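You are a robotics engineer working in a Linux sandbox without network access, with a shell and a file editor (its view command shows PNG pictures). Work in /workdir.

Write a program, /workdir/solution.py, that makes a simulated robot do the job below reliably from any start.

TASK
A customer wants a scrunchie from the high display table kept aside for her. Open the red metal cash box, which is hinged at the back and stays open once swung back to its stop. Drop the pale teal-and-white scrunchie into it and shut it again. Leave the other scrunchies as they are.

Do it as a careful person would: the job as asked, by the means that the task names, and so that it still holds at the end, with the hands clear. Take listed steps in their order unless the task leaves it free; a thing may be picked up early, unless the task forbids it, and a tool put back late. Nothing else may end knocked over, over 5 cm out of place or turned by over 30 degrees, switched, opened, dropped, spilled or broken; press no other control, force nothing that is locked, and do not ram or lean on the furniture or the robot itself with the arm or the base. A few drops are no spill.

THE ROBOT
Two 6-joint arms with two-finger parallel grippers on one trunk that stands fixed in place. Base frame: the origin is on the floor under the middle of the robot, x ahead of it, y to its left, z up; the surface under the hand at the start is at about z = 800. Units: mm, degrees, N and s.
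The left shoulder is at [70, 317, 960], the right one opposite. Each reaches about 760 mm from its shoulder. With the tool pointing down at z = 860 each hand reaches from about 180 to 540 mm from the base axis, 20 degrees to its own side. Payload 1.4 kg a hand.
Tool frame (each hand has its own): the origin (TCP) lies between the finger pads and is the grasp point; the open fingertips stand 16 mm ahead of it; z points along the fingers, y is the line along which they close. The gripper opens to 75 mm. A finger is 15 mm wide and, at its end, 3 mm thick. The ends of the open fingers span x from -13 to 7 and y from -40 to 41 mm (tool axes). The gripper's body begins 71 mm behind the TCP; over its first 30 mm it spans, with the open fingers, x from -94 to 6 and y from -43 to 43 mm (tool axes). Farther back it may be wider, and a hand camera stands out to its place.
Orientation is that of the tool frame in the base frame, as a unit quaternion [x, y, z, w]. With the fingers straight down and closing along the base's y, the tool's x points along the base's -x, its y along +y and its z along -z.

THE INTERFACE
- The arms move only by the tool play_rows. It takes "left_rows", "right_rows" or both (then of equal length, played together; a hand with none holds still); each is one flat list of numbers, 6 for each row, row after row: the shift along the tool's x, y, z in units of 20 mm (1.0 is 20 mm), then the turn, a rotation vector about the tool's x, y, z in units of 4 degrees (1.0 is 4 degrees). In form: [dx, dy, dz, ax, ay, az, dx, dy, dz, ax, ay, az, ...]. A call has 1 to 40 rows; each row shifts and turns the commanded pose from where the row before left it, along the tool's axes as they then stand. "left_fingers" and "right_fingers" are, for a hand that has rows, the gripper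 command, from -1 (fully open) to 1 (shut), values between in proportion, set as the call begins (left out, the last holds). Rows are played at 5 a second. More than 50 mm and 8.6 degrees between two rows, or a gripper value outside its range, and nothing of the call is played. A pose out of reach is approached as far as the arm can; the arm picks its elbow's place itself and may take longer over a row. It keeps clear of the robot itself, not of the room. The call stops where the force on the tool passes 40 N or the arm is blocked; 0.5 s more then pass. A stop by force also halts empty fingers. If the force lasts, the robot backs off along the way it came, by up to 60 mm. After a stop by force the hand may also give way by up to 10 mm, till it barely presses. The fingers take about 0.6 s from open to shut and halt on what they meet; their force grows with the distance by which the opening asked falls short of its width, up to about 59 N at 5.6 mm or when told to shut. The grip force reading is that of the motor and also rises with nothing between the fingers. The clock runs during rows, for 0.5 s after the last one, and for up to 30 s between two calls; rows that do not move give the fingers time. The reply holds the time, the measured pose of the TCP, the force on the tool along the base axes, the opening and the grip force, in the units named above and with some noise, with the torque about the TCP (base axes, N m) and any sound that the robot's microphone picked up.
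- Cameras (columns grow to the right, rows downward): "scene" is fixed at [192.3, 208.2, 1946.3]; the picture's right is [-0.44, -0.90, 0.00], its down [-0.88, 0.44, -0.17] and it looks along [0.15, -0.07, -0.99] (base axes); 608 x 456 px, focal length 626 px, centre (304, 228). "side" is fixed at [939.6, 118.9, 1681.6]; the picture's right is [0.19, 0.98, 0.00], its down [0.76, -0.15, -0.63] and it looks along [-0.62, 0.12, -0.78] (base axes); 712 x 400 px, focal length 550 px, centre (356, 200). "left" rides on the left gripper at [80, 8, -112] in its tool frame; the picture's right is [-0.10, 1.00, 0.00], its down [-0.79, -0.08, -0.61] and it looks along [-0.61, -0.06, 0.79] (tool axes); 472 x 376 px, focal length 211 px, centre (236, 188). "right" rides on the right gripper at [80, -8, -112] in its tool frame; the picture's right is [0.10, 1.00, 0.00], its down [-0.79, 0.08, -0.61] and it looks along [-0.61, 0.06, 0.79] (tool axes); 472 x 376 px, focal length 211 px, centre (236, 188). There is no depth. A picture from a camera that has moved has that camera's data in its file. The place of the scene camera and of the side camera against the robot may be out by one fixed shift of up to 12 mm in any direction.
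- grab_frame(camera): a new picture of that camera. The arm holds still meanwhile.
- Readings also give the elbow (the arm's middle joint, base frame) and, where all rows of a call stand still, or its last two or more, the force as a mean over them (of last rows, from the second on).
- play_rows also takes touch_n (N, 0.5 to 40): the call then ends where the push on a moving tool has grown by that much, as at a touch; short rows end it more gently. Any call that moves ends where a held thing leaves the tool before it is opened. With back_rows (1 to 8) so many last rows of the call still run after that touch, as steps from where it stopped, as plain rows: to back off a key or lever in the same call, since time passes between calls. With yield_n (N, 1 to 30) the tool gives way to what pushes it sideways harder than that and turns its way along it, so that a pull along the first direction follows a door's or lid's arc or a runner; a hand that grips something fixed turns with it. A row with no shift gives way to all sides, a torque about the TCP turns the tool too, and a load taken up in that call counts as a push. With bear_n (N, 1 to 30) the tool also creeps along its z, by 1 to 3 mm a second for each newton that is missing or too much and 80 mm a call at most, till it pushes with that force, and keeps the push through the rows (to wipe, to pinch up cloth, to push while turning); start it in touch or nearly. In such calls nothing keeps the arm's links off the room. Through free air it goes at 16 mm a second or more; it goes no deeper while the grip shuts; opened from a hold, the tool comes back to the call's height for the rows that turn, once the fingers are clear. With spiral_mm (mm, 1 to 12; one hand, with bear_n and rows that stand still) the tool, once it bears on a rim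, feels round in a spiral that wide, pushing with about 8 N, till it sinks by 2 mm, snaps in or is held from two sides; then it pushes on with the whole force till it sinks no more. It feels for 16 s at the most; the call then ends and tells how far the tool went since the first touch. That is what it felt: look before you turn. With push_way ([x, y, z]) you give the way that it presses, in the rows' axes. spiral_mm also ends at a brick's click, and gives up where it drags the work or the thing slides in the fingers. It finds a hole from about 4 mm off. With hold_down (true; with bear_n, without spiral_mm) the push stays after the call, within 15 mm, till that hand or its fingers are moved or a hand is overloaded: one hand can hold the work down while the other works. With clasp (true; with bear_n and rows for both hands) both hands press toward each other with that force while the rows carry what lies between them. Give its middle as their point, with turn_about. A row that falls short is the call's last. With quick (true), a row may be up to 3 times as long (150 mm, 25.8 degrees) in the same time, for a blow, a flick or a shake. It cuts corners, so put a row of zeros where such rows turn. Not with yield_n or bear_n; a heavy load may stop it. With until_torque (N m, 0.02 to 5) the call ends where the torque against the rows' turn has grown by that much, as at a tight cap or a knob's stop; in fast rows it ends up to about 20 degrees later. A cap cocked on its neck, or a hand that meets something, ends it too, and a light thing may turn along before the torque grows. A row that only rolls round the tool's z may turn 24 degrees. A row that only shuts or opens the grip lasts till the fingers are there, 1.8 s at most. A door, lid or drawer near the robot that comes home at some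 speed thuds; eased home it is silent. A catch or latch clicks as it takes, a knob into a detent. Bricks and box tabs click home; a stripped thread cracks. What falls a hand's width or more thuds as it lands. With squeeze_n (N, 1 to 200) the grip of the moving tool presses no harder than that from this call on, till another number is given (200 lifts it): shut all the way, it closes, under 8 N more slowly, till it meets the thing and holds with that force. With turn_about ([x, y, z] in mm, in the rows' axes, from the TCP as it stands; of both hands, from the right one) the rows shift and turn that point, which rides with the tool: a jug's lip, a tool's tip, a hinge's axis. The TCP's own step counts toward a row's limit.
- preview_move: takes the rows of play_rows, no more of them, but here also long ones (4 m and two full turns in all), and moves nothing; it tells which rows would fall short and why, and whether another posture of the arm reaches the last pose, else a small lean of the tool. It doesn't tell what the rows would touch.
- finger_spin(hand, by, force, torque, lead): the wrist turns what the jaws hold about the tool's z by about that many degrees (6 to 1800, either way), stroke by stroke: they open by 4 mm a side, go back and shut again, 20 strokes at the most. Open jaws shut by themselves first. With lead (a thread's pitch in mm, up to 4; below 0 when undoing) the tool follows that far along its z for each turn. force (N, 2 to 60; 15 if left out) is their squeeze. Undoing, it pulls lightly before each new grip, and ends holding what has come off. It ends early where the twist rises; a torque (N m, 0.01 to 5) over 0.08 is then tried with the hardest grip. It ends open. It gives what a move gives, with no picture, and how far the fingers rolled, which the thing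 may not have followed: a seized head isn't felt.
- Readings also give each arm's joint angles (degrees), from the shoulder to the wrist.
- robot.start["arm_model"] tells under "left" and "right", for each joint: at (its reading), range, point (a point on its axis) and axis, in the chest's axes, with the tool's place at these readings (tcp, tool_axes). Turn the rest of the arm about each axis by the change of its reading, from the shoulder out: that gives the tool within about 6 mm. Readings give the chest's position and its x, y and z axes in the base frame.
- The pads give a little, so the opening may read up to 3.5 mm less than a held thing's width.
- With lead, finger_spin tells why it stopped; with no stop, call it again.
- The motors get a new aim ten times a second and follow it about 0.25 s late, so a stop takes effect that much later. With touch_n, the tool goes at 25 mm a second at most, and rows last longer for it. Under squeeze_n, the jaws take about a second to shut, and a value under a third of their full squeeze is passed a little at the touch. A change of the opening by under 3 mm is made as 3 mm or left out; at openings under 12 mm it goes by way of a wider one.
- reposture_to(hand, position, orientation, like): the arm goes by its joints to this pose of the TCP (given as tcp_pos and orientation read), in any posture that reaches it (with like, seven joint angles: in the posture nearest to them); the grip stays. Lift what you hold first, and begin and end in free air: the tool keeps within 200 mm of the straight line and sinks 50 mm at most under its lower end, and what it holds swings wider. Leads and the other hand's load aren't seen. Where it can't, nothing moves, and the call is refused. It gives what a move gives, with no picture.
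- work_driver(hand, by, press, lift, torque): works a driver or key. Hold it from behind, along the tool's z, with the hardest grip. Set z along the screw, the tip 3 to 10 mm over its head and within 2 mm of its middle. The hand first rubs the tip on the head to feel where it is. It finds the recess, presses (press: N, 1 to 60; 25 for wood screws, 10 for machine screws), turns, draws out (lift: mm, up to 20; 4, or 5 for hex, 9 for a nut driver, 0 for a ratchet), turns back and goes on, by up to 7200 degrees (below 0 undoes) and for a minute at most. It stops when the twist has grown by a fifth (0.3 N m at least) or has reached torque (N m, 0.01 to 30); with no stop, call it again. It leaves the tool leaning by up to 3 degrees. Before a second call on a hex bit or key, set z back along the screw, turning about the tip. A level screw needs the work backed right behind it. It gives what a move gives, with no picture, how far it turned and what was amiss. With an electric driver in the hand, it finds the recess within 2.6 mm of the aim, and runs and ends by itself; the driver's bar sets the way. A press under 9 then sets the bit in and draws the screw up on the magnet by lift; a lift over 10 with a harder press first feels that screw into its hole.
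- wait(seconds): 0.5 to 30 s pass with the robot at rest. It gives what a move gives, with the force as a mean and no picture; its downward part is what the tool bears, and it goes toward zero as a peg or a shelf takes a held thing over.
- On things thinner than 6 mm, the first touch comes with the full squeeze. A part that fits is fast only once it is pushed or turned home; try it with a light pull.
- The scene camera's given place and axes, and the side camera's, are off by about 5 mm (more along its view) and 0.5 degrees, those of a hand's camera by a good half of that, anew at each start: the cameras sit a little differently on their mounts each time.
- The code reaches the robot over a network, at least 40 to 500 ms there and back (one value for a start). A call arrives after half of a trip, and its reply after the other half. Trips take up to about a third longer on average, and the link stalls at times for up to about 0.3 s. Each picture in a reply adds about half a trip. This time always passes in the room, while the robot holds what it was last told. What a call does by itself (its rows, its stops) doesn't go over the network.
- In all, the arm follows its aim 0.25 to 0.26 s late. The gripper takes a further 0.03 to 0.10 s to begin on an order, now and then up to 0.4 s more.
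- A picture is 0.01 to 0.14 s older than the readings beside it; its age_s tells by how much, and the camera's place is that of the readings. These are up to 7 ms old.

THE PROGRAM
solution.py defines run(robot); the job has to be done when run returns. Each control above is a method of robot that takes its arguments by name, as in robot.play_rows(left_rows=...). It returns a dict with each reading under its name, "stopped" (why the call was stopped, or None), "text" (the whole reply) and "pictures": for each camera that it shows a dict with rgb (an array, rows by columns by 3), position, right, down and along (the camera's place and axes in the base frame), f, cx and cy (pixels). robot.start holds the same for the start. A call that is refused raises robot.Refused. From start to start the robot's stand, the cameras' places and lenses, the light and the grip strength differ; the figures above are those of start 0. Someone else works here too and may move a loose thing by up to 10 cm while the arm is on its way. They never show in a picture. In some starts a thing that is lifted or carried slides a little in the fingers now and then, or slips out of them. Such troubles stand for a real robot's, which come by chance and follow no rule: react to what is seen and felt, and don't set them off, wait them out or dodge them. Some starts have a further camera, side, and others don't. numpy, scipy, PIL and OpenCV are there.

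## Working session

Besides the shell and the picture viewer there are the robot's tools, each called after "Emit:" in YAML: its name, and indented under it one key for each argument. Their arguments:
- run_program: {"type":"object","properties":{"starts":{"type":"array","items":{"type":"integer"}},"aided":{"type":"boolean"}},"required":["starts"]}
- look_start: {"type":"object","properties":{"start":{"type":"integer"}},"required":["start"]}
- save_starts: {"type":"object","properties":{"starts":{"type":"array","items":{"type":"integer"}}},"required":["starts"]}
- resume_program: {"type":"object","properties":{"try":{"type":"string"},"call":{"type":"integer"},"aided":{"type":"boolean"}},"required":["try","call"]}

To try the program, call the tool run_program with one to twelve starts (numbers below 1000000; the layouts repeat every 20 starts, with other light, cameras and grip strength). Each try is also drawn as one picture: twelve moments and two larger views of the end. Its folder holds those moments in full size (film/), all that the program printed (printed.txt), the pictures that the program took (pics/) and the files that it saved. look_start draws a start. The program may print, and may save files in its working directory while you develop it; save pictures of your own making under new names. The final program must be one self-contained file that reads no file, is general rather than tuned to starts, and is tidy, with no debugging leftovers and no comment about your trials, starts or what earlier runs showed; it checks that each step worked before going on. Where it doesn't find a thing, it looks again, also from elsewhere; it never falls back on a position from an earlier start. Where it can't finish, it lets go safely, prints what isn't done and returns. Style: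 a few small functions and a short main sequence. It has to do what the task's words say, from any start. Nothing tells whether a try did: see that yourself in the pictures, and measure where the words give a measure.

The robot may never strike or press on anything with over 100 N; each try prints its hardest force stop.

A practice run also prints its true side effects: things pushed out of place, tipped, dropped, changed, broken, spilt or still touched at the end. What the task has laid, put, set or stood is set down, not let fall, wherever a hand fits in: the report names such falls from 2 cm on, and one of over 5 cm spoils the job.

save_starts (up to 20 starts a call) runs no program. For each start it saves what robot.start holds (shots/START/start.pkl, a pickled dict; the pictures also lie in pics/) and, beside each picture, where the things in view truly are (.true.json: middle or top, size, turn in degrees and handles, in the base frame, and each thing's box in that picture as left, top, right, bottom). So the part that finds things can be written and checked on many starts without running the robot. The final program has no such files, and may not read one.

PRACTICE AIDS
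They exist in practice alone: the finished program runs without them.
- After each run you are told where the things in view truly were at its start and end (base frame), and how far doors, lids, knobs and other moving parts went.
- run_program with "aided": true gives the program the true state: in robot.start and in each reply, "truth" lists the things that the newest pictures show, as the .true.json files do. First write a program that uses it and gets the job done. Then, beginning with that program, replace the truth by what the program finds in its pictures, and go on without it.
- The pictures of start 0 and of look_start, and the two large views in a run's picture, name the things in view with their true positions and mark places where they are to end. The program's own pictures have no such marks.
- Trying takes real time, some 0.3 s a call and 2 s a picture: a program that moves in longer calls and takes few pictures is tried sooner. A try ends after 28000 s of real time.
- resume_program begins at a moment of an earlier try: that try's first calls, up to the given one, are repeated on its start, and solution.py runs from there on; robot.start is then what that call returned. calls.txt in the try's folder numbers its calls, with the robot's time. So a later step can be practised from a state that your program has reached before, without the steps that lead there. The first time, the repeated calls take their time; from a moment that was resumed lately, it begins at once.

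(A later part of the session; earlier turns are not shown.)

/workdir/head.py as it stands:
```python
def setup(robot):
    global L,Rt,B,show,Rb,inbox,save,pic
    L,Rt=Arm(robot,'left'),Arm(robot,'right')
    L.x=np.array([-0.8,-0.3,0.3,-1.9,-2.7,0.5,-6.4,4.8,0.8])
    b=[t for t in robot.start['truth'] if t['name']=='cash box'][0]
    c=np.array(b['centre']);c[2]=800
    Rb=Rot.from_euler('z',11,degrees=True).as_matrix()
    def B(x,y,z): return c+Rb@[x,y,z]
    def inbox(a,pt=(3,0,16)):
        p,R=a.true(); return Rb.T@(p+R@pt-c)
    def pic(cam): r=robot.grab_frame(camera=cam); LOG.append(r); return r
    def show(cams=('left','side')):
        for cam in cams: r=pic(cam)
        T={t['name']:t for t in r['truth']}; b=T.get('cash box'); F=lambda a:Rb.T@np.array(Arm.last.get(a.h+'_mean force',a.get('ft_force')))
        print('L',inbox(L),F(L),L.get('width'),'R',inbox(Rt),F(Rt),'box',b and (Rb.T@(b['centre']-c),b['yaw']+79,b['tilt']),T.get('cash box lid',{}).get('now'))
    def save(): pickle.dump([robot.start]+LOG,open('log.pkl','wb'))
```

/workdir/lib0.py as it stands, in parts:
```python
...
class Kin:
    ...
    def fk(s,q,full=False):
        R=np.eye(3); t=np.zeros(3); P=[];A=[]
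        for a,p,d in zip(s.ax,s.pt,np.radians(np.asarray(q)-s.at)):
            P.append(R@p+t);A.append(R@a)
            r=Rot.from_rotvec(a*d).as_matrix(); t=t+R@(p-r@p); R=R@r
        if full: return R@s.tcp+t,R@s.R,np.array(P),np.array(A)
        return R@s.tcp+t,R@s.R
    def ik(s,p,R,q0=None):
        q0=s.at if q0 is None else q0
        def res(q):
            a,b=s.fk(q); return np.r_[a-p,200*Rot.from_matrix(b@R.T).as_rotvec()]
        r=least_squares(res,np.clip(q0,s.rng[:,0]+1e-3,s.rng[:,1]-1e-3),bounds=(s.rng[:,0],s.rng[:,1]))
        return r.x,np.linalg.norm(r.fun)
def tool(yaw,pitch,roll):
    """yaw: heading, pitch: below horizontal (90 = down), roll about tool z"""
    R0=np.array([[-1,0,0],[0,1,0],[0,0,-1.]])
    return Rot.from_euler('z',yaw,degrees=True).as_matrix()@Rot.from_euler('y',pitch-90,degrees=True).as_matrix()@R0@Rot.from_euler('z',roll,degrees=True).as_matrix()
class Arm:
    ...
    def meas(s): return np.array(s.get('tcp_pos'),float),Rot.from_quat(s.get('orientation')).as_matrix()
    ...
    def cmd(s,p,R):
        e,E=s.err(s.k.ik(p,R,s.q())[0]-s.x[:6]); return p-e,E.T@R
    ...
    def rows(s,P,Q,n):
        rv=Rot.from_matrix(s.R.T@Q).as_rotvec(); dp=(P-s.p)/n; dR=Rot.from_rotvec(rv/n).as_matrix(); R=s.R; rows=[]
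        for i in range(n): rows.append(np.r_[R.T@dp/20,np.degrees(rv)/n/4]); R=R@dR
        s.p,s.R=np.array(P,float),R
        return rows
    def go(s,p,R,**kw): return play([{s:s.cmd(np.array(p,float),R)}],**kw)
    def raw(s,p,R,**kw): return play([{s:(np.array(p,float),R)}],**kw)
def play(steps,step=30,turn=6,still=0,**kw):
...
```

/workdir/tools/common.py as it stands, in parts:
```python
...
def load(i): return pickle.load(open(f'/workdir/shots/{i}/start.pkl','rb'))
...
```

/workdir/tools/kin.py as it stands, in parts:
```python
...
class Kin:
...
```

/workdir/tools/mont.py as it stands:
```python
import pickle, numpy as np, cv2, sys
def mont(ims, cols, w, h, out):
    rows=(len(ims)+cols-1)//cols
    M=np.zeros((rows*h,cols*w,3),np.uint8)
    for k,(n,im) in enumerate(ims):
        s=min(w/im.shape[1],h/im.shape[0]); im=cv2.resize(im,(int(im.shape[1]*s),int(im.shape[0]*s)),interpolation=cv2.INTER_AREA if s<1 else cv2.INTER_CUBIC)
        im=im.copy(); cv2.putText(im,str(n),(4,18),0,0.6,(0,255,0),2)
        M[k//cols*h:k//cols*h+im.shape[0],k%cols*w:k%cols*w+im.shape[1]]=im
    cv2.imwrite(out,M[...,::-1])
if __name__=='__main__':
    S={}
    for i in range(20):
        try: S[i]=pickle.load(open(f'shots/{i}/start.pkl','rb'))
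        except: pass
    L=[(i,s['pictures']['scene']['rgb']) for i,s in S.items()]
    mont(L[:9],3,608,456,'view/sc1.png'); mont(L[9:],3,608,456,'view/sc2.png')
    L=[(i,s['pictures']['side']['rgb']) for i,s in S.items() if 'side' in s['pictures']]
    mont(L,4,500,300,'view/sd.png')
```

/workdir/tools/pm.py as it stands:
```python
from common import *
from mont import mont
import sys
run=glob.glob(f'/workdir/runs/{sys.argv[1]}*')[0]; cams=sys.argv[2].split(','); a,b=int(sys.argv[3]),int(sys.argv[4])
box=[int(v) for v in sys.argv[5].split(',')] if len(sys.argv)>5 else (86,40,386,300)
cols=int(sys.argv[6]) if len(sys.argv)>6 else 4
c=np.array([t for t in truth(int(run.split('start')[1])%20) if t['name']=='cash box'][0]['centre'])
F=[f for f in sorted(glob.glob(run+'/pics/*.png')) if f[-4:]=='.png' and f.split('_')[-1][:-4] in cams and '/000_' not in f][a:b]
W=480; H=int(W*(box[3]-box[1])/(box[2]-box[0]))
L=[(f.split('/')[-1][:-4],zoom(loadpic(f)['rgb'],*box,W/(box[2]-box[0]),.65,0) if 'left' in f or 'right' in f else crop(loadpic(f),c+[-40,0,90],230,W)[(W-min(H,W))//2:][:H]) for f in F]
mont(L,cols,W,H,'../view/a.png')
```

View /workdir/view/a.png

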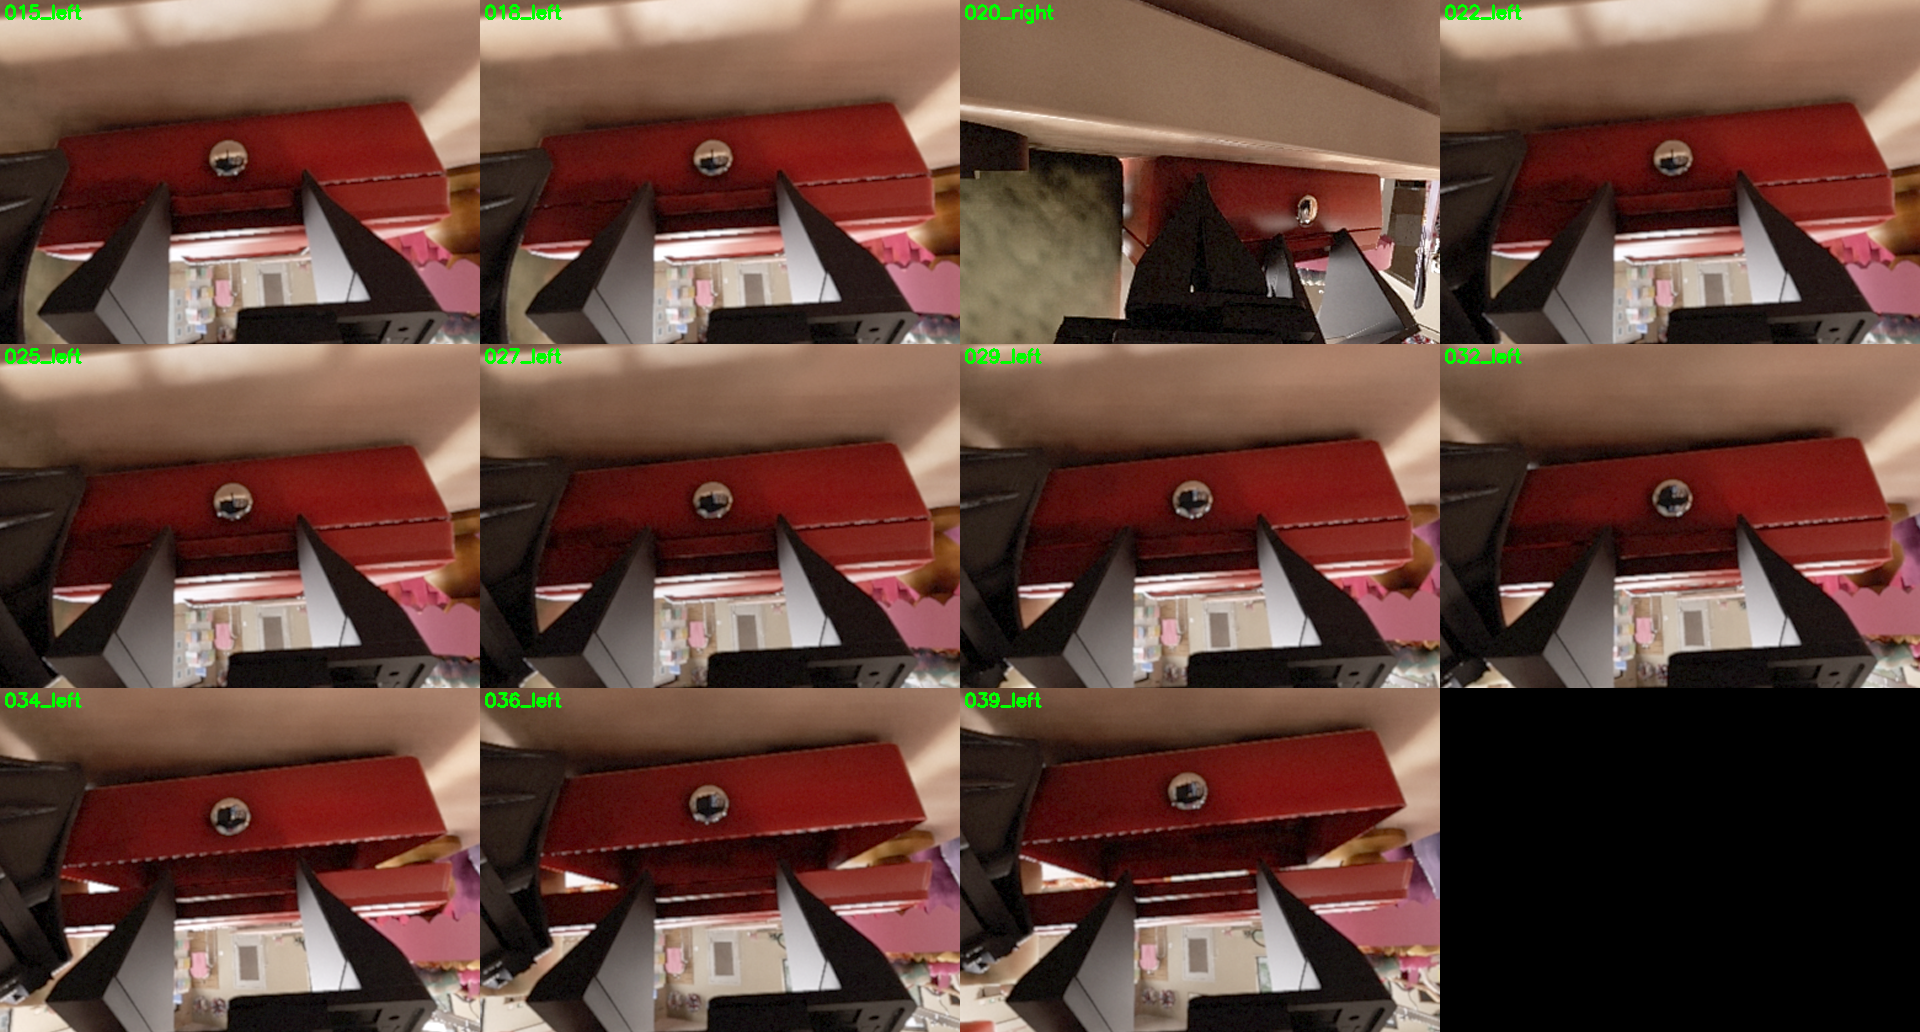

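```bash
cd /workdir && cat >> lib0.py <<'E'
STIFF=np.array([80,80,80,11,10,10.])
def loaded(a,p,R,F,M=(0,0,0)):
    q=a.k.ik(p,R,a.q())[0]; p0,R0,P,A=a.k.fk(q,True); tau=np.cross(A,p0-P)@F/1000+A@M
    p1,R1=a.k.fk(q+np.degrees(tau/STIFF)); return p+p1-p0,R1@R0.T@R
E
cat > body.py <<'E'
def run(robot):
    setup(robot)
    R=tool(11,50,0)
    def H(back): return B(-82.5,4,55)-R@[-2,0,16+back],R
    S=tool(36,28,0)
    def G(back): return B(-79,-92,28)-S@[3,0,16+back],S
    L.go([210,470,1050],tool(10,80,0))
    L.go(*H(110)); L.go(*H(30),still=2)
    Rt.go([230,-290,1000],tool(10,80,0),right_fingers=1)
    Rt.go([230,-170,1000],tool(40,55,0))
    Rt.go(B(-170,-135,110),tool(40,35,0))
    Rt.go(*G(50),still=2); Rt.go(*G(8),step=6,still=2)
    L.go(*H(8),step=5,still=2)
    L.go(*H(-1),step=4,still=2)
    L.raw(L.p,L.R,still=4,left_fingers=1); show(('left',))
    Rt.go(*G(-2),step=4,still=2); show(('right',))
    pl,pr=L.meas(),Rt.meas(); 
    for s,f in((4,2),(8,5),(11,9),(14,12),(17,14),(20,16)):
        play([{L:loaded(L,*pl,Rb@[-s,0,f],(0,0,-.07*s)),Rt:loaded(Rt,*pr,Rb@[s+1,0,-.4*s])}],step=5,still=2); show(('left',))
        if L.meas()[0][2]-pl[0][2]>14: break
    p,Q=L.meas()
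    play([{L:loaded(L,p,pl[1],[0,0,2]),Rt:Rt.meas()}],step=8,still=2); show(('left',))
    Rt.go(*G(50)); Rt.go(B(-170,-135,110),tool(40,35,0)); Rt.go([230,-170,1000],tool(40,55,0)); show()
    t={t['name']:t for t in pic('side')['truth']}; c=np.array(t['cash box']['centre']); c[2]=800; yaw=t['cash box']['yaw']+90; Q=Rot.from_euler('z',yaw,degrees=True).as_matrix()
    def A(th,out=0):
        R=tool(yaw,50+th/105*12,0); t=np.radians(th); u,n=167.5+out,4
        return c+Q@[84.5-u*np.cos(t)+n*np.sin(t),4,54+u*np.sin(t)+n*np.cos(t)]-R@[-2,0,16],R
    th0=t['cash box lid']['now']
    for th in(20,35,50,65,80,92,102,108):
        play([{L:L.cmd(*A(x))} for x in np.linspace(th0,th,5)[1:]],step=8,still=2,squeeze_n=25); th0=th; show()
    L.raw(L.p,L.R,still=4,left_fingers=-1); show()
    L.go(*A(105,25),step=5,still=2); show()
    save()
E
cat lib0.py head.py body.py > solution.py
```

```text
(no output)
```

Emit:
run_program:
  starts: [12]
  aided: true

```text
start 12: the program ran to its end; ended at 76 s after 64 calls; force stops 0; side effects: none; picture: runs/015_start12/film.png
truly, at the start (base frame, mm): scrunchie middle [497.0, 473.0, 971.0], turned -10.0 degrees; cash box middle [457.0, 243.0, 826.0], turned -79.0 degrees; shoe riser middle [515.0, -407.0, 828.0], turned 100.0 degrees; sneaker middle [516.0, -412.0, 904.0], turned 94.0 degrees; zip pouch middle [503.0, -165.0, 857.0], turned 100.0 degrees; sneaker middle [656.0, -400.0, 848.0], turned 92.0 degrees; scrunchie middle [458.0, 502.0, 943.0], turned -110.0 degrees; sweater on a hanger middle [156.0, 942.0, 941.0], turned 86.0 degrees; scrunchie middle [489.0, 601.0, 943.0], turned -160.0 degrees; sweater on a hanger middle [111.0, 945.0, 941.0], turned 86.0 degrees; quilted handbag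 middle [484.0, 25.0, 880.0], turned 100.0 degrees; visor middle [689.0, -121.0, 836.0], turned 96.0 degrees; woven shoulder bag middle [436.0, 11.0, 1072.0], turned 100.0 degrees; pedestal tray middle [521.0, 534.0, 873.0], turned 100.0 degrees; scrunchie middle [526.0, 563.0, 971.0], turned -60.0 degrees; buckle sandal middle [766.0, -423.0, 834.0], turned 112.0 degrees
truly, at the end (base frame, mm): scrunchie middle [497.0, 473.0, 971.0], turned -10.0 degrees; cash box middle [455.0, 243.0, 827.0], turned -73.0 degrees; cash box lid middle [453.0, 242.0, 876.0], turned to -0.0 degrees (shut 0.0, open 105.0); scrunchie middle [558.0, 469.0, 943.0], turned 100.0 degrees; scrunchie middle [458.0, 502.0, 943.0], turned -110.0 degrees; woven shoulder bag middle [436.0, 11.0, 1072.0], turned 100.0 degrees; scrunchie middle [526.0, 563.0, 971.0], turned -60.0 degrees; pedestal tray middle [521.0, 534.0, 873.0], turned 100.0 degrees; scrunchie middle [585.0, 565.0, 943.0], turned 150.0 degrees; zip pouch middle [503.0, -165.0, 857.0], turned 100.0 degrees; quilted handbag middle [497.0, 18.0, 880.0], turned 95.0 degrees; sunglasses middle [633.0, 490.0, 826.0], turned 82.0 degrees; scrunchie middle [489.0, 601.0, 943.0], turned -160.0 degrees; trucker cap middle [485.0, 47.0, 1292.0], turned 110.0 degrees; folded silk scarf middle [818.0, 84.0, 744.0], turned 100.0 degrees; sneaker middle [516.0, -412.0, 904.0], turned 94.0 degrees
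truly, parts that move: cash box lid turns from 0 (shut) to 105 (open) degrees: -0 at the start, -0 to 0.1 on the way, -0 at the end
 52.3] [11.  -1.3 -3.5] 69.9 R [ -81.9 -105.4   13.7] [-12.2   0.3   2.6] box (array([-0.8,  1.2, 27. ]), 0.0, 0) 0.1
L [-95.3  -0.2  52.3] [11.9  0.1 -4.1] 69.9 R [ -81.7 -106.2   13.5] [-12.5   1.6   3.3] box (array([-2. ,  0.4, 27. ]), 0.0, 0) 0.1
STOP stopped in row 5 (left hand): the held thing left the tool; the commanded pose is now the measured one []
STOP stopped in row 5 (left hand): the held thing left the tool; the commanded pose is now the measured one []
L [-144.1   -3.7   39.3] [ 4.6 -1.1 -1. ] 0.0 R [ -33.6 -154.5   32.8] [-7.5 -3.2  2.2] box (array([-2. ,  0.4, 27. ]), 6.0, 0) -0.0
L [-136.3   -6.8   45.3] [ 3.5 -2.2  0.7] 0.0 R [ -33.6 -154.5   32.8] [0.3 0.  0.3] box (array([-2. ,  0.4, 27. ]), 6.0, 0) -0.0
L [-136.6   -6.8   45.1] [ 1.8 -1.3  0.5] 0.0 R [-296.4 -358.5  180.3] [-1.7  1.3 -3.3] box (array([-2. ,  0.4, 27. ]), 6.0, 0) -0.0
L [-79.5  -2.9 106.9] [-0.4 -0.8 -3. ] 0.0 R [-296.2 -358.6  180.8] [-0.8  1.1 -2.2] box (array([-2. ,  0.4, 27. ]), 6.0, 0) -0.0
L [-57.4  -1.5 149.5] [-4.   2.7 -2.7] 0.0 R [-295.8 -358.5  181.2] [-0.8  0.9 -2.4] box (array([-2. ,  0.4, 27. ]), 6.0, 0) -0.0
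L [-27.4   2.  181. ] [-4.7  1.8 -2.6] 0.0 R [-295.7 -358.6  181.4] [-0.7  0.8 -2.2] box (array([-2. ,  0.4, 27. ]), 6.0, 0) -0.0
L [  9.6   4.5 205.3] [-5.1  1.9 -3.3] 0.0 R [-295.6 -358.6  181.6] [-0.6  1.3 -1.9] box (array([-2. ,  0.4, 27. ]), 6.0, 0) -0.0
L [ 51.5   9.  218.1] [-5.7  1.6 -3.7] 0.0 R [-295.5 -358.6  181.7] [-0.5  1.1 -1.6] box (array([-2. ,  0.4, 27. ]), 6.0, 0) -0.0
L [ 85.7  12.5 220.5] [-9.4  2.8 -5.2] 0.0 R [-295.4 -358.6  181.9] [-0.4  0.9 -1.5] box (array([-2. ,  0.4, 27. ]), 6.0, 0) -0.0
L [114.2  15.8 207.5] [ 0.9 -0.7  0. ] 0.0 R [-295.4 -358.6  182. ] [-0.3  1.3 -1.6] box (array([-2. ,  0.4, 27. ]), 6.0, 0) -0.0
STOP None ["left hand out of reach, approached as far as the arm can: row 1 (row 1: the arm can't take that pose from this posture; short by 4.0 mm and 0.0 degrees)"]
L [113.9  16.2 205.5] [ 4.3 -2.4  0.4] 0.0 R [-295.4 -358.6  182.1] [ 0.3  1.1 -1.9] box (array([-2. ,  0.4, 27. ]), 6.0, 0) -0.0
L [113.8  15.6 209.6] [-1.5  0.4  0. ] 75.1 R [-295.8 -358.5  182.2] [ 0.2  0.8 -1.3] box (array([-2. ,  0.4, 27. ]), 6.0, 0) -0.0
STOP None ['left hand out of reach, approached as far as the arm can: row 1 (row 1: joint 4 at its end (1 is at the shoulder); short by 5.0 mm and 0.0 degrees)']
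L [118.7  14.4 220.5] [-1.5 -0.2  0.4] 75.1 R [-295.8 -358.5  182.3] [-0.   0.5 -1.1] box (array([-2. ,  0.4, 27. ]), 6.0, 0) -0.0
```

```bash
cd /workdir/tools && head -7 ../runs/015_start12/printed.txt | cut -c1-200; python3 pm.py 015 left,right 0 8 40,60,430,300
```

```text
L [-89.1   3.   52.7] [-4.   1.3  2.3] 69.9 R [-87.6 -96.2  34.5] [-2.7 -2.4  1.6] box (array([ 0.2,  1. , 27. ]), 0.0, 0) -0.0
L [-89.1   3.   52.7] [-3.4  0.7  2.3] 69.9 R [-84.7 -91.   25.6] [-5.9 -3.6  1.8] box (array([ 0.2,  1. , 27. ]), 0.0, 0) -0.0
L [-90.6   0.7  52. ] [2.3 0.3 0.2] 69.9 R [-84.2 -94.5  22.8] [-3.8  0.6  0.5] box (array([ 0.2,  1. , 27. ]), 0.0, 0) 0.0
L [-91.5   0.6  52.1] [ 7.6 -1.7  0.2] 69.9 R [ -82.9 -104.    14. ] [-7.8 -1.9  1.5] box (array([ 0.2,  1. , 27. ]), 0.0, 0) 0.0
L [-91.7   0.3  52.1] [ 9.  -0.9 -1.7] 69.9 R [ -82.3 -105.1   13.7] [-11.2  -1.6   2.7] box (array([ 0.2,  1. , 27. ]), 0.0, 0) 0.1
L [-92.8   0.5  52.3] [11.  -1.3 -3.5] 69.9 R [ -81.9 -105.4   13.7] [-12.2   0.3   2.6] box (array([-0.8,  1.2, 27. ]), 0.0, 0) 0.1
L [-95.3  -0.2  52.3] [11.9  0.1 -4.1] 69.9 R [ -81.7 -106.2   13.5] [-12.5   1.6   3.3] box (array([-2. ,  0.4, 27. ]), 0.0, 0) 0.1
```

View /workdir/view/a.png

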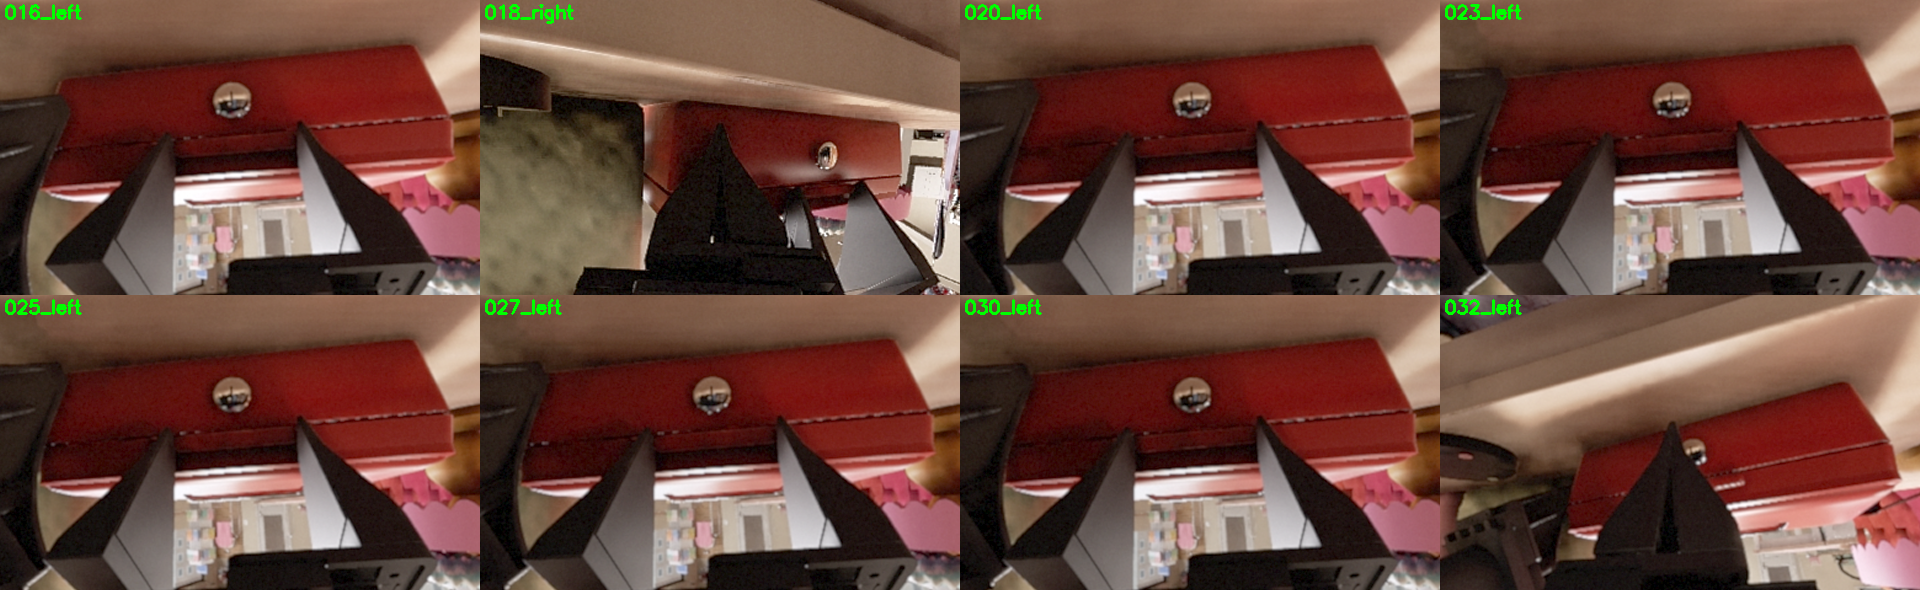

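```bash
cd /workdir/tools && cat > stiff2.py <<'E'
from common import *
from kin import *
import sys
np.set_printoptions(precision=1,suppress=True,linewidth=200)
Rb=Rot.from_euler('z',11,degrees=True).as_matrix(); Ks=np.array([80,80,80,10,10,10.])
G=pickle.load(open(glob.glob(f'../runs/{sys.argv[1]}*/log.pkl')[0],'rb'))
for h in sys.argv[4].split(','):
    k=Kin(G[0],h); rows=[r for r in G[1:] if h+'_cmd' in r and h+'_mean force' in r]
    for r in rows[int(sys.argv[2]):int(sys.argv[3])]:
        q=np.array(r[h+'_joint angles'])[k.idx]; p,R,P,A=k.fk(q,True); J=np.r_[np.cross(A,p-P).T/1000,A.T]
        pc,Rc=r[h+'_cmd']; Rm=Rot.from_quat(r[h+'_orientation']).as_matrix()
        qc=k.ik(p+pc-r[h+'_tcp_pos'],Rc@Rm.T@R,q)[0]; dq=np.radians(qc-q)
        W=np.linalg.solve(J.T,Ks*dq); tau=-J.T@np.r_[r[h+'_mean force'],r[h+'_moment']]
        print(h,r['time'],'dq',np.degrees(dq),'Kdq',Ks*dq,'tau',tau,'F_K',Rb.T@W[:3],'M_K',Rb.T@W[3:],'F_read',-Rb.T@r[h+'_mean force'],'pitch',np.degrees(np.arcsin(-Rm[2,2])).round(1))
E
python3 stiff2.py 015 3 11 left,right; python3 stiff2.py 014 3 12 left
```

```text
left 23.7 dq [-0.3  0.7  0.  -1.1  0.2 -0.4] Kdq [-0.4  1.   0.  -0.2  0.  -0.1] tau [-0.1  0.6 -0.4 -0.3  0.1 -0.1] F_K [ 4.4 -0.6 -3.6] M_K [0.2 0.3 0. ] F_read [ 4.  -1.3 -2.3] pitch 50.7
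left 27.8 dq [ 0.2 -0.2  0.3  2.9 -1.6 -1.2] Kdq [ 0.3 -0.3  0.4  0.5 -0.3 -0.2] tau [ 0.7  0.4  0.8  0.6 -0.4 -0.2] F_K [-2.6  1.1  2.2] M_K [-0.1  0.2 -0.3] F_read [-2.3 -0.3 -0.2] pitch 50.9
left 29.9 dq [ 0.8 -0.5  0.6  5.  -3.1 -2.2] Kdq [ 1.2 -0.7  0.8  0.9 -0.5 -0.4] tau [ 1.1  0.6  2.5  1.5 -0.6 -0.4] F_K [-6.5  0.6  4.3] M_K [-0.1  0.1 -0.5] F_read [-7.6  1.7 -0.2] pitch 51.2
left 31.8 dq [ 1.3 -1.1  0.3  5.9 -3.9 -3.1] Kdq [ 1.8 -1.5  0.4  1.  -0.7 -0.5] tau [ 1.7  0.1  2.2  1.4 -0.9 -0.6] F_K [-9.2  0.3  8.1] M_K [ 0.   0.1 -0.7] F_read [-9.   0.9  1.7] pitch 51.2
left 33.8 dq [ 1.6 -1.4  0.3  6.9 -5.1 -4.2] Kdq [ 2.2 -1.9  0.4  1.2 -0.9 -0.7] tau [ 2.  -0.1  2.4  1.8 -0.9 -0.8] F_K [-11.    0.6  10.1] M_K [-0.1  0.1 -0.9] F_read [-11.    1.3   3.5] pitch 51.3
left 35.7 dq [ 1.9 -1.3  0.5  8.1 -6.1 -5. ] Kdq [ 2.6 -1.9  0.7  1.4 -1.1 -0.9] tau [ 2.7 -0.1  2.4  1.9 -1.3 -0.9] F_K [-12.5   0.5  10.2] M_K [-0.   0.  -1.1] F_read [-11.9  -0.1   4.1] pitch 51.8
left 38.2 dq [-0.  -0.1  0.3  0.5 -0.5 -0.5] Kdq [-0.  -0.1  0.4  0.1 -0.1 -0.1] tau [ 0.3  0.2  1.3  1.  -0.2  0. ] F_K [-1.3  1.8 -0.3] M_K [-0.4 -0.2 -0.2] F_read [-4.6  1.1  1. ] pitch 62.2
left 40.2 dq [ 0.1 -0.3  0.4 -0.5  0.4  0.2] Kdq [ 0.1 -0.5  0.6 -0.1  0.1  0. ] tau [-0.1  0.5  1.6  0.9  0.  -0.1] F_K [-2.9  2.6 -0.4] M_K [-0.5 -0.8 -0.3] F_read [-3.5  2.2 -0.7] pitch 49.8
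right 27.8 dq [-1.   0.2 -0.4 -1.9  2.4 -0.4] Kdq [-1.4  0.3 -0.6 -0.3  0.4 -0.1] tau [-1.7  0.1 -0.5 -0.2  0.5 -0.1] F_K [ 4.   0.2 -1.5] M_K [ 0.  -0.2 -0.1] F_read [ 3.8 -0.6 -0.5] pitch 29.6
right 29.9 dq [-1.7 -0.1 -0.7 -3.5  3.  -0.8] Kdq [-2.3 -0.2 -1.  -0.6  0.5 -0.1] tau [-2.  -0.1 -1.8 -0.8  0.4 -0.1] F_K [ 5.8 -1.2 -0.9] M_K [ 0.2 -0.2  0.1] F_read [ 7.8  1.9 -1.5] pitch 30.9
right 31.8 dq [-2.3  0.1 -1.  -3.9  4.5 -1. ] Kdq [-3.2  0.2 -1.4 -0.7  0.8 -0.2] tau [-3.3  0.2 -2.1 -0.9  0.7 -0.1] F_K [ 8.9 -0.2 -2. ] M_K [-0. -0. -0.] F_read [11.2  1.6 -2.7] pitch 30.9
right 33.8 dq [-3.   0.4 -1.  -4.7  5.9 -1.3] Kdq [-4.2  0.5 -1.4 -0.8  1.  -0.2] tau [-4.4  0.2 -1.9 -0.9  1.  -0.2] F_K [10.9 -1.2 -3.4] M_K [ 0.2 -0.3  0. ] F_read [12.2 -0.3 -2.6] pitch 31.0
right 35.7 dq [-3.7  0.7 -1.4 -5.1  7.4 -1.7] Kdq [-5.2  0.9 -1.9 -0.9  1.3 -0.3] tau [-5.1  0.5 -1.6 -0.8  1.3 -0.2] F_K [14.7  0.  -4.6] M_K [-0.1 -0.1 -0.1] F_read [12.5 -1.6 -3.3] pitch 31.0
right 38.2 dq [ 0.3  0.8 -1.  -1.8  1.4 -0.9] Kdq [ 0.5  1.1 -1.4 -0.3  0.3 -0.1] tau [-0.8  0.2 -1.8 -0.8 -0.1  0.1] F_K [ 6.1  7.1 -3.4] M_K [-0.8 -0.2 -0.9] F_read [ 7.5  3.2 -2.2] pitch 25.4
right 40.2 dq [0. 0. 0. 0. 0. 0.] Kdq [0. 0. 0. 0. 0. 0.] tau [ 0.1  0.1  0.1  0.  -0.   0.1] F_K [0. 0. 0.] M_K [0. 0. 0.] F_read [-0.3 -0.  -0.3] pitch 25.4
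left 24.1 dq [-0.3  0.6  0.3 -2.2  0.6 -0.7] Kdq [-0.5  0.8  0.4 -0.4  0.1 -0.1] tau [-0.4  0.6  0.4 -0.  -0.  -0.1] F_K [ 2.8  1.4 -4.9] M_K [-0.2 -0.4 -0.3] F_read [ 2.   1.4 -2.9] pitch 51.7
left 27.9 dq [ 0.1 -0.9  0.2 -0.3  0.8 -0.2] Kdq [ 0.1 -1.3  0.3 -0.1  0.1 -0. ] tau [-0.2 -0.7  0.7  0.5  0.2 -0.1] F_K [-5.2  3.3  2.5] M_K [-0.5 -1.  -0.3] F_read [-4.4  3.3  2.9] pitch 51.6
left 29.8 dq [ 0.4 -1.6 -0.4  1.3  1.   0.2] Kdq [ 0.6 -2.2 -0.5  0.2  0.2  0. ] tau [ 0.2 -1.4  0.8  1.1  0.2 -0. ] F_K [-7.5  1.1  8.3] M_K [-0.1 -0.6  0. ] F_read [-8.6  3.1  7.2] pitch 51.4
left 31.6 dq [ 0.8 -1.5 -0.6  1.7  0.5 -0.3] Kdq [ 1.1 -2.1 -0.8  0.3  0.1 -0.1] tau [ 0.8 -2.1 -0.6  0.4 -0.1 -0.1] F_K [-7.6 -1.   9.1] M_K [ 0.3 -0.3  0.1] F_read [-7.4  1.2  9. ] pitch 50.9
left 33.6 dq [ 0.9 -1.8 -0.6  2.1 -0.6 -1.3] Kdq [ 1.2 -2.6 -0.9  0.4 -0.1 -0.2] tau [ 1.  -2.3 -0.3  0.7 -0.1 -0.3] F_K [-8.9  0.6 10.6] M_K [-0.1 -0.3 -0.3] F_read [-9.3  1.8 10.1] pitch 50.3
left 35.5 dq [ 1.  -2.2 -0.8  2.8 -1.3 -2.2] Kdq [ 1.4 -3.1 -1.2  0.5 -0.2 -0.4] tau [ 1.4 -2.5 -0.1  1.1 -0.2 -0.5] F_K [-10.2   1.6  13.2] M_K [-0.2 -0.2 -0.6] F_read [-11.7   2.   12. ] pitch 49.8
left 37.3 dq [ 1.2 -1.  -0.7  3.1 -2.2 -2.3] Kdq [ 1.6 -1.3 -1.   0.5 -0.4 -0.4] tau [ 1.7 -1.3 -0.6  0.3 -0.4 -0.4] F_K [-5.5 -3.1  8.5] M_K [ 0.6  0.6 -0.1] F_read [-6.5 -2.2  6.3] pitch 48.2
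left 39.2 dq [ 1.2 -1.1 -0.7  3.6 -3.  -2.9] Kdq [ 1.7 -1.6 -0.9  0.6 -0.5 -0.5] tau [ 2.2 -1.6 -0.7  0.4 -0.6 -0.5] F_K [-6.7 -1.9  9.1] M_K [ 0.3  0.5 -0.4] F_read [-7.9 -2.8  7.2] pitch 47.4
left 41.2 dq [ 1.5 -1.1 -0.9  4.4 -3.4 -3.5] Kdq [ 2.2 -1.5 -1.2  0.8 -0.6 -0.6] tau [ 2.4 -1.6 -0.8  0.4 -0.6 -0.6] F_K [-7.2 -3.8 10.3] M_K [ 0.7  0.8 -0.3] F_read [-8.2 -2.9  7.6] pitch 46.6
```

```bash
cd /workdir/tools && python3 - <<'E'
from common import *
from kin import *
import re
np.set_printoptions(precision=1,suppress=True,linewidth=200)
Ks=np.array([80,80,80,10,10,10.])
for run,Rc in(('010_start0',tool(11,78,90)),('009_start12',tool(11,75,90))):
    G=pickle.load(open(f'../runs/{run}/log.pkl','rb')); k=Kin(G[0]); h='left'
    E=[np.array(m.split(),float) for m in re.findall(r'err \[([^\]]*)\]',open(f'../runs/{run}/printed.txt').read())]
    for r,e in zip([r for r in G[1:] if 'left_tcp_pos' in r],E):
        if 'left_mean force' not in r: continue
        q=np.array(r[h+'_joint angles'])[k.idx]; p,R,P,A=k.fk(q,True); J=np.r_[np.cross(A,p-P).T/1000,A.T]
        Rm=Rot.from_quat(r[h+'_orientation']).as_matrix(); dq=np.radians(k.ik(p-e,Rc@Rm.T@R,q)[0]-q)
        W=np.linalg.solve(J.T,Ks*dq); tau=-J.T@np.r_[r[h+'_mean force'],r[h+'_moment']]
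        print(r['time'],'Kdq',Ks*dq,'tau',tau,'F_K',W,'read',-np.r_[r[h+'_mean force'],r[h+'_moment']])
print(G[5]['text'][:1500] if 'left_tcp_pos' in G[5] else G[4]['text'][:1500])
E
```

```text
7.2 Kdq [ 0.   0.5  1.1 -0.1  0.1 -0.1] tau [ 0.   0.5  0.4 -0.  -0.  -0. ] F_K [-3.   2.  -4.3 -0.2 -1.  -0.3] read [-0.1  0.1 -1.7  0.  -0.1 -0. ]
9.7 Kdq [ 0.1  1.2  2.2 -0.4  0.1 -0. ] tau [-0.4  2.4  2.4  0.4 -0.1  0.1] F_K [-5.5  3.5 -8.8 -0.5 -2.  -0.5] read [-1.6  1.7 -7.6  0.  -0.2 -0. ]
11.8 Kdq [-0.3  1.3  1.2 -0.2 -0.1  0.2] tau [-0.2  1.4  0.8 -0.2 -0.2  0.3] F_K [-0.9  1.  -5.7 -0.1 -0.6  0.1] read [ 1.  -0.6 -4.6  0.1 -0.   0.3]
14.6 Kdq [-0.2 -1.5 -2.2  0.1  0.3  0.1] tau [ 0.4 -3.2 -4.2 -1.5  0.3 -0.2] F_K [ 4.7 -2.5  8.2  0.5  1.3  0.4] read [ 5.2 -3.7  9.  -0.   0.1  0.1]
16.9 Kdq [ 0.2 -3.6 -3.4  0.1  0.4 -0. ] tau [ 0.4 -4.3 -4.3 -0.8  0.4 -0.1] F_K [ 2.5 -2.1 13.6  0.2  0.7  0.2] read [ 2.9 -2.4 13.3 -0.1  0.1  0. ]
19.1 Kdq [ 0.4 -5.3 -2.9  0.1  0.5  0. ] tau [ 0.3 -4.5 -3.5  0.1  0.4  0. ] F_K [-5.1  1.7 13.8 -0.7 -1.1 -0.3] read [-0.3 -0.9 14.7 -0.1  0.   0.1]
21.3 Kdq [ 0.2 -5.1 -3.2  0.1  0.5 -0. ] tau [ 0.2 -4.2 -3.   0.4  0.5 -0.1] F_K [-3.4  1.3 14.1 -0.6 -0.7 -0.2] read [-0.9 -0.1 14.  -0.1  0.1 -0. ]
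26.0 Kdq [-0.7 -0.5  1.7 -0.8  0.5 -0.2] tau [-1.   1.7  2.3  0.7  0.4  0. ] F_K [-7.8  8.  -7.2 -1.4 -3.1 -0.8] read [-2.   4.3 -5.5  0.1 -0.3 -0.1]
28.8 Kdq [-0.8 -0.   0.5 -0.3  0.2 -0.1] tau [-0.8  1.1  1.6  0.6  0.2  0. ] F_K [-1.   3.6 -2.6 -0.6 -0.8 -0.2] read [-1.5  3.2 -3.3 -0.  -0.1 -0. ]
30.5 Kdq [-0.2 -0.3 -1.2  0.1  0.1 -0. ] tau [-0.1 -0.6 -0.7 -0.2  0.3 -0.1] F_K [ 4.1 -1.7  4.6  0.4  1.1  0.3] read [ 1.1  0.1  2.   0.1  0.  -0.1]
7.4 Kdq [ 0.   1.   0.8 -0.1  0.1 -0.1] tau [ 0.1  0.6  0.4  0.  -0.1 -0. ] F_K [-0.5  0.3 -3.5  0.2 -0.4 -0.1] read [-0.1 -0.2 -1.8  0.  -0.1 -0. ]
9.6 Kdq [-0.   1.2  0.8 -0.1  0.1 -0.1] tau [-0.1  1.5  1.3  0.2 -0.1  0. ] F_K [ 0.   0.3 -4.   0.2 -0.4 -0.1] read [-0.5  0.3 -4.2  0.1 -0.1 -0. ]
11.6 Kdq [-0.   1.6  1.7 -0.3  0.  -0.1] tau [-0.5  2.8  2.8  0.8 -0.1  0.2] F_K [-3.   1.3 -7.4  0.  -1.4 -0.3] read [-2.6  1.7 -7.5  0.1 -0.2  0. ]
13.5 Kdq [-0.4  2.3  1.5 -0.3 -0.1 -0.1] tau [-0.4  3.   2.7  0.6 -0.2  0.1] F_K [ 0.5  1.3 -7.7  0.  -0.6 -0.2] read [-1.6  1.3 -8.1  0.1 -0.2 -0. ]
16.0 Kdq [-0.4  2.2  1.1 -0.3 -0.   0.1] tau [-0.4  2.4  1.8  0.3 -0.1  0.2] F_K [ 2.   0.3 -6.5  0.1 -0.2  0.1] read [-0.   0.6 -6.5  0.1 -0.1  0.2]
18.8 Kdq [-0.5  0.3 -1.4  0.  -0.   0.1] tau [ 0.2 -1.9 -3.2 -1.7  0.  -0.2] F_K [ 8.1 -1.3  3.5  0.2  2.1  0.6] read [ 6.6 -1.5  4.  -0.2  0.1  0.1]
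20.9 Kdq [-0.6 -0.5 -2.   0.   0.1  0.1] tau [ 0.1 -2.6 -3.3 -1.4  0.1 -0.2] F_K [ 8.4 -1.2  5.8  0.1  2.2  0.6] read [ 5.5 -1.1  6.1 -0.3  0.1  0.1]
23.0 Kdq [-0.5 -1.2 -2.5 -0.1  0.2  0.1] tau [ 0.1 -3.6 -4.3 -1.7  0.3 -0.3] F_K [ 8.7 -1.4  7.7  0.1  2.2  0.6] read [ 6.3 -1.1  8.8 -0.2  0.1  0.1]
25.1 Kdq [-0.5 -1.6 -3.4 -0.1  0.3  0. ] tau [ 0.  -3.9 -4.7 -2.   0.3 -0.3] F_K [12.1 -2.3 10.3  0.3  3.   0.8] read [ 7.6 -1.1  9.2 -0.2  0.   0. ]
27.8 Kdq [-0.3 -3.1 -3.7 -0.3  0.4 -0. ] tau [ 0.3 -5.6 -6.3 -2.6  0.5 -0.5] F_K [ 8.9 -1.4 11.7  0.2  1.9  0.5] read [ 9.5 -1.8 13.  -0.2 -0.1 -0. ]
30.5 Kdq [ 0.  -3.2 -4.4 -0.2  0.4 -0.1] tau [ 0.2 -5.8 -5.9 -2.2  0.6 -0.5] F_K [13.8 -3.3 14.5  0.4  3.3  0.8] read [ 8.4 -1.1 13.5 -0.1 -0.  -0.1]
33.2 Kdq [-0.3 -3.5 -4.1 -0.3  0.4 -0.1] tau [ 0.2 -5.9 -6.  -2.5  0.6 -0.5] F_K [12.1 -2.  14.1  0.2  2.8  0.6] read [ 9.5 -1.2 13.1 -0.2 -0.  -0.1]
35.9 Kdq [-0.2 -3.7 -4.2 -0.2  0.4 -0.1] tau [ 0.4 -6.2 -6.  -2.5  0.5 -0.5] F_K [13.7 -2.3 14.7  0.2  3.3  0.7] read [ 9.6 -1.5 13.3 -0.2  0.  -0.1]
39.0 Kdq [-0.1 -1.6  0.2 -0.1  0.  -0.1] tau [-0.2 -0.8 -0.1  0.4  0.2  0. ] F_K [-9.3  2.4 -1.5 -0.4 -2.4 -0.7] read [-1.9  0.6  1.8  0.  -0.  -0.1]
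41.1 Kdq [ 0.   1.6 -0.9  0.   0.1 -0. ] tau [ 0.4 -0.6 -1.8 -1.8  0.1 -0.3] F_K [20.  -4.3 10.8  0.5  5.3  1.3] read [ 7.1 -1.3  2.4  0.1  0.  -0. ]
time: 9.6
left_tcp_pos: [455.6, 249.3, 902.2]
left_orientation: [0.628, 0.767, 0.1, 0.09]
left_ft_force: [0.2, -0.3, 3.6]
left_mean force: [0.48, -0.27, 4.21]
left_moment: [-0.1, 0.12, 0.0]
left_width: 26.5
left_finger_force: 0.1
left_joint angles: [15.6, 21.0, 0.0, 99.3, 45.6, 96.3, -63.8]
left_elbow: [170.0, 269.0, 1207.1]
right_tcp_pos: [397.4, -302.5, 884.6]
right_orientation: [-0.001, 1.0, -0.003, 0.002]
right_ft_force: [0.0, -0.5, 0.1]
right_mean force: [-0.17, 0.09, 0.0]
right_moment: [0.04, 0.0, 0.0]
right_width: 75.1
right_finger_force: 0.1
right_joint angles: [-0.2, 26.7, 0.0, 93.3, 59.8, 90.3, -0.3]
right_elbow: [198.9, -301.0, 1196.0]
left joints allow a turn about the tool's z of: [50.0, -190.0]
chest position: [-0.1, 0.1, 959.9]
chest axes: [[1.0, 0.0, 0.0001], [0.0, 1.0, 0.0], [-0.0001, 0.0, 1.0]]
```

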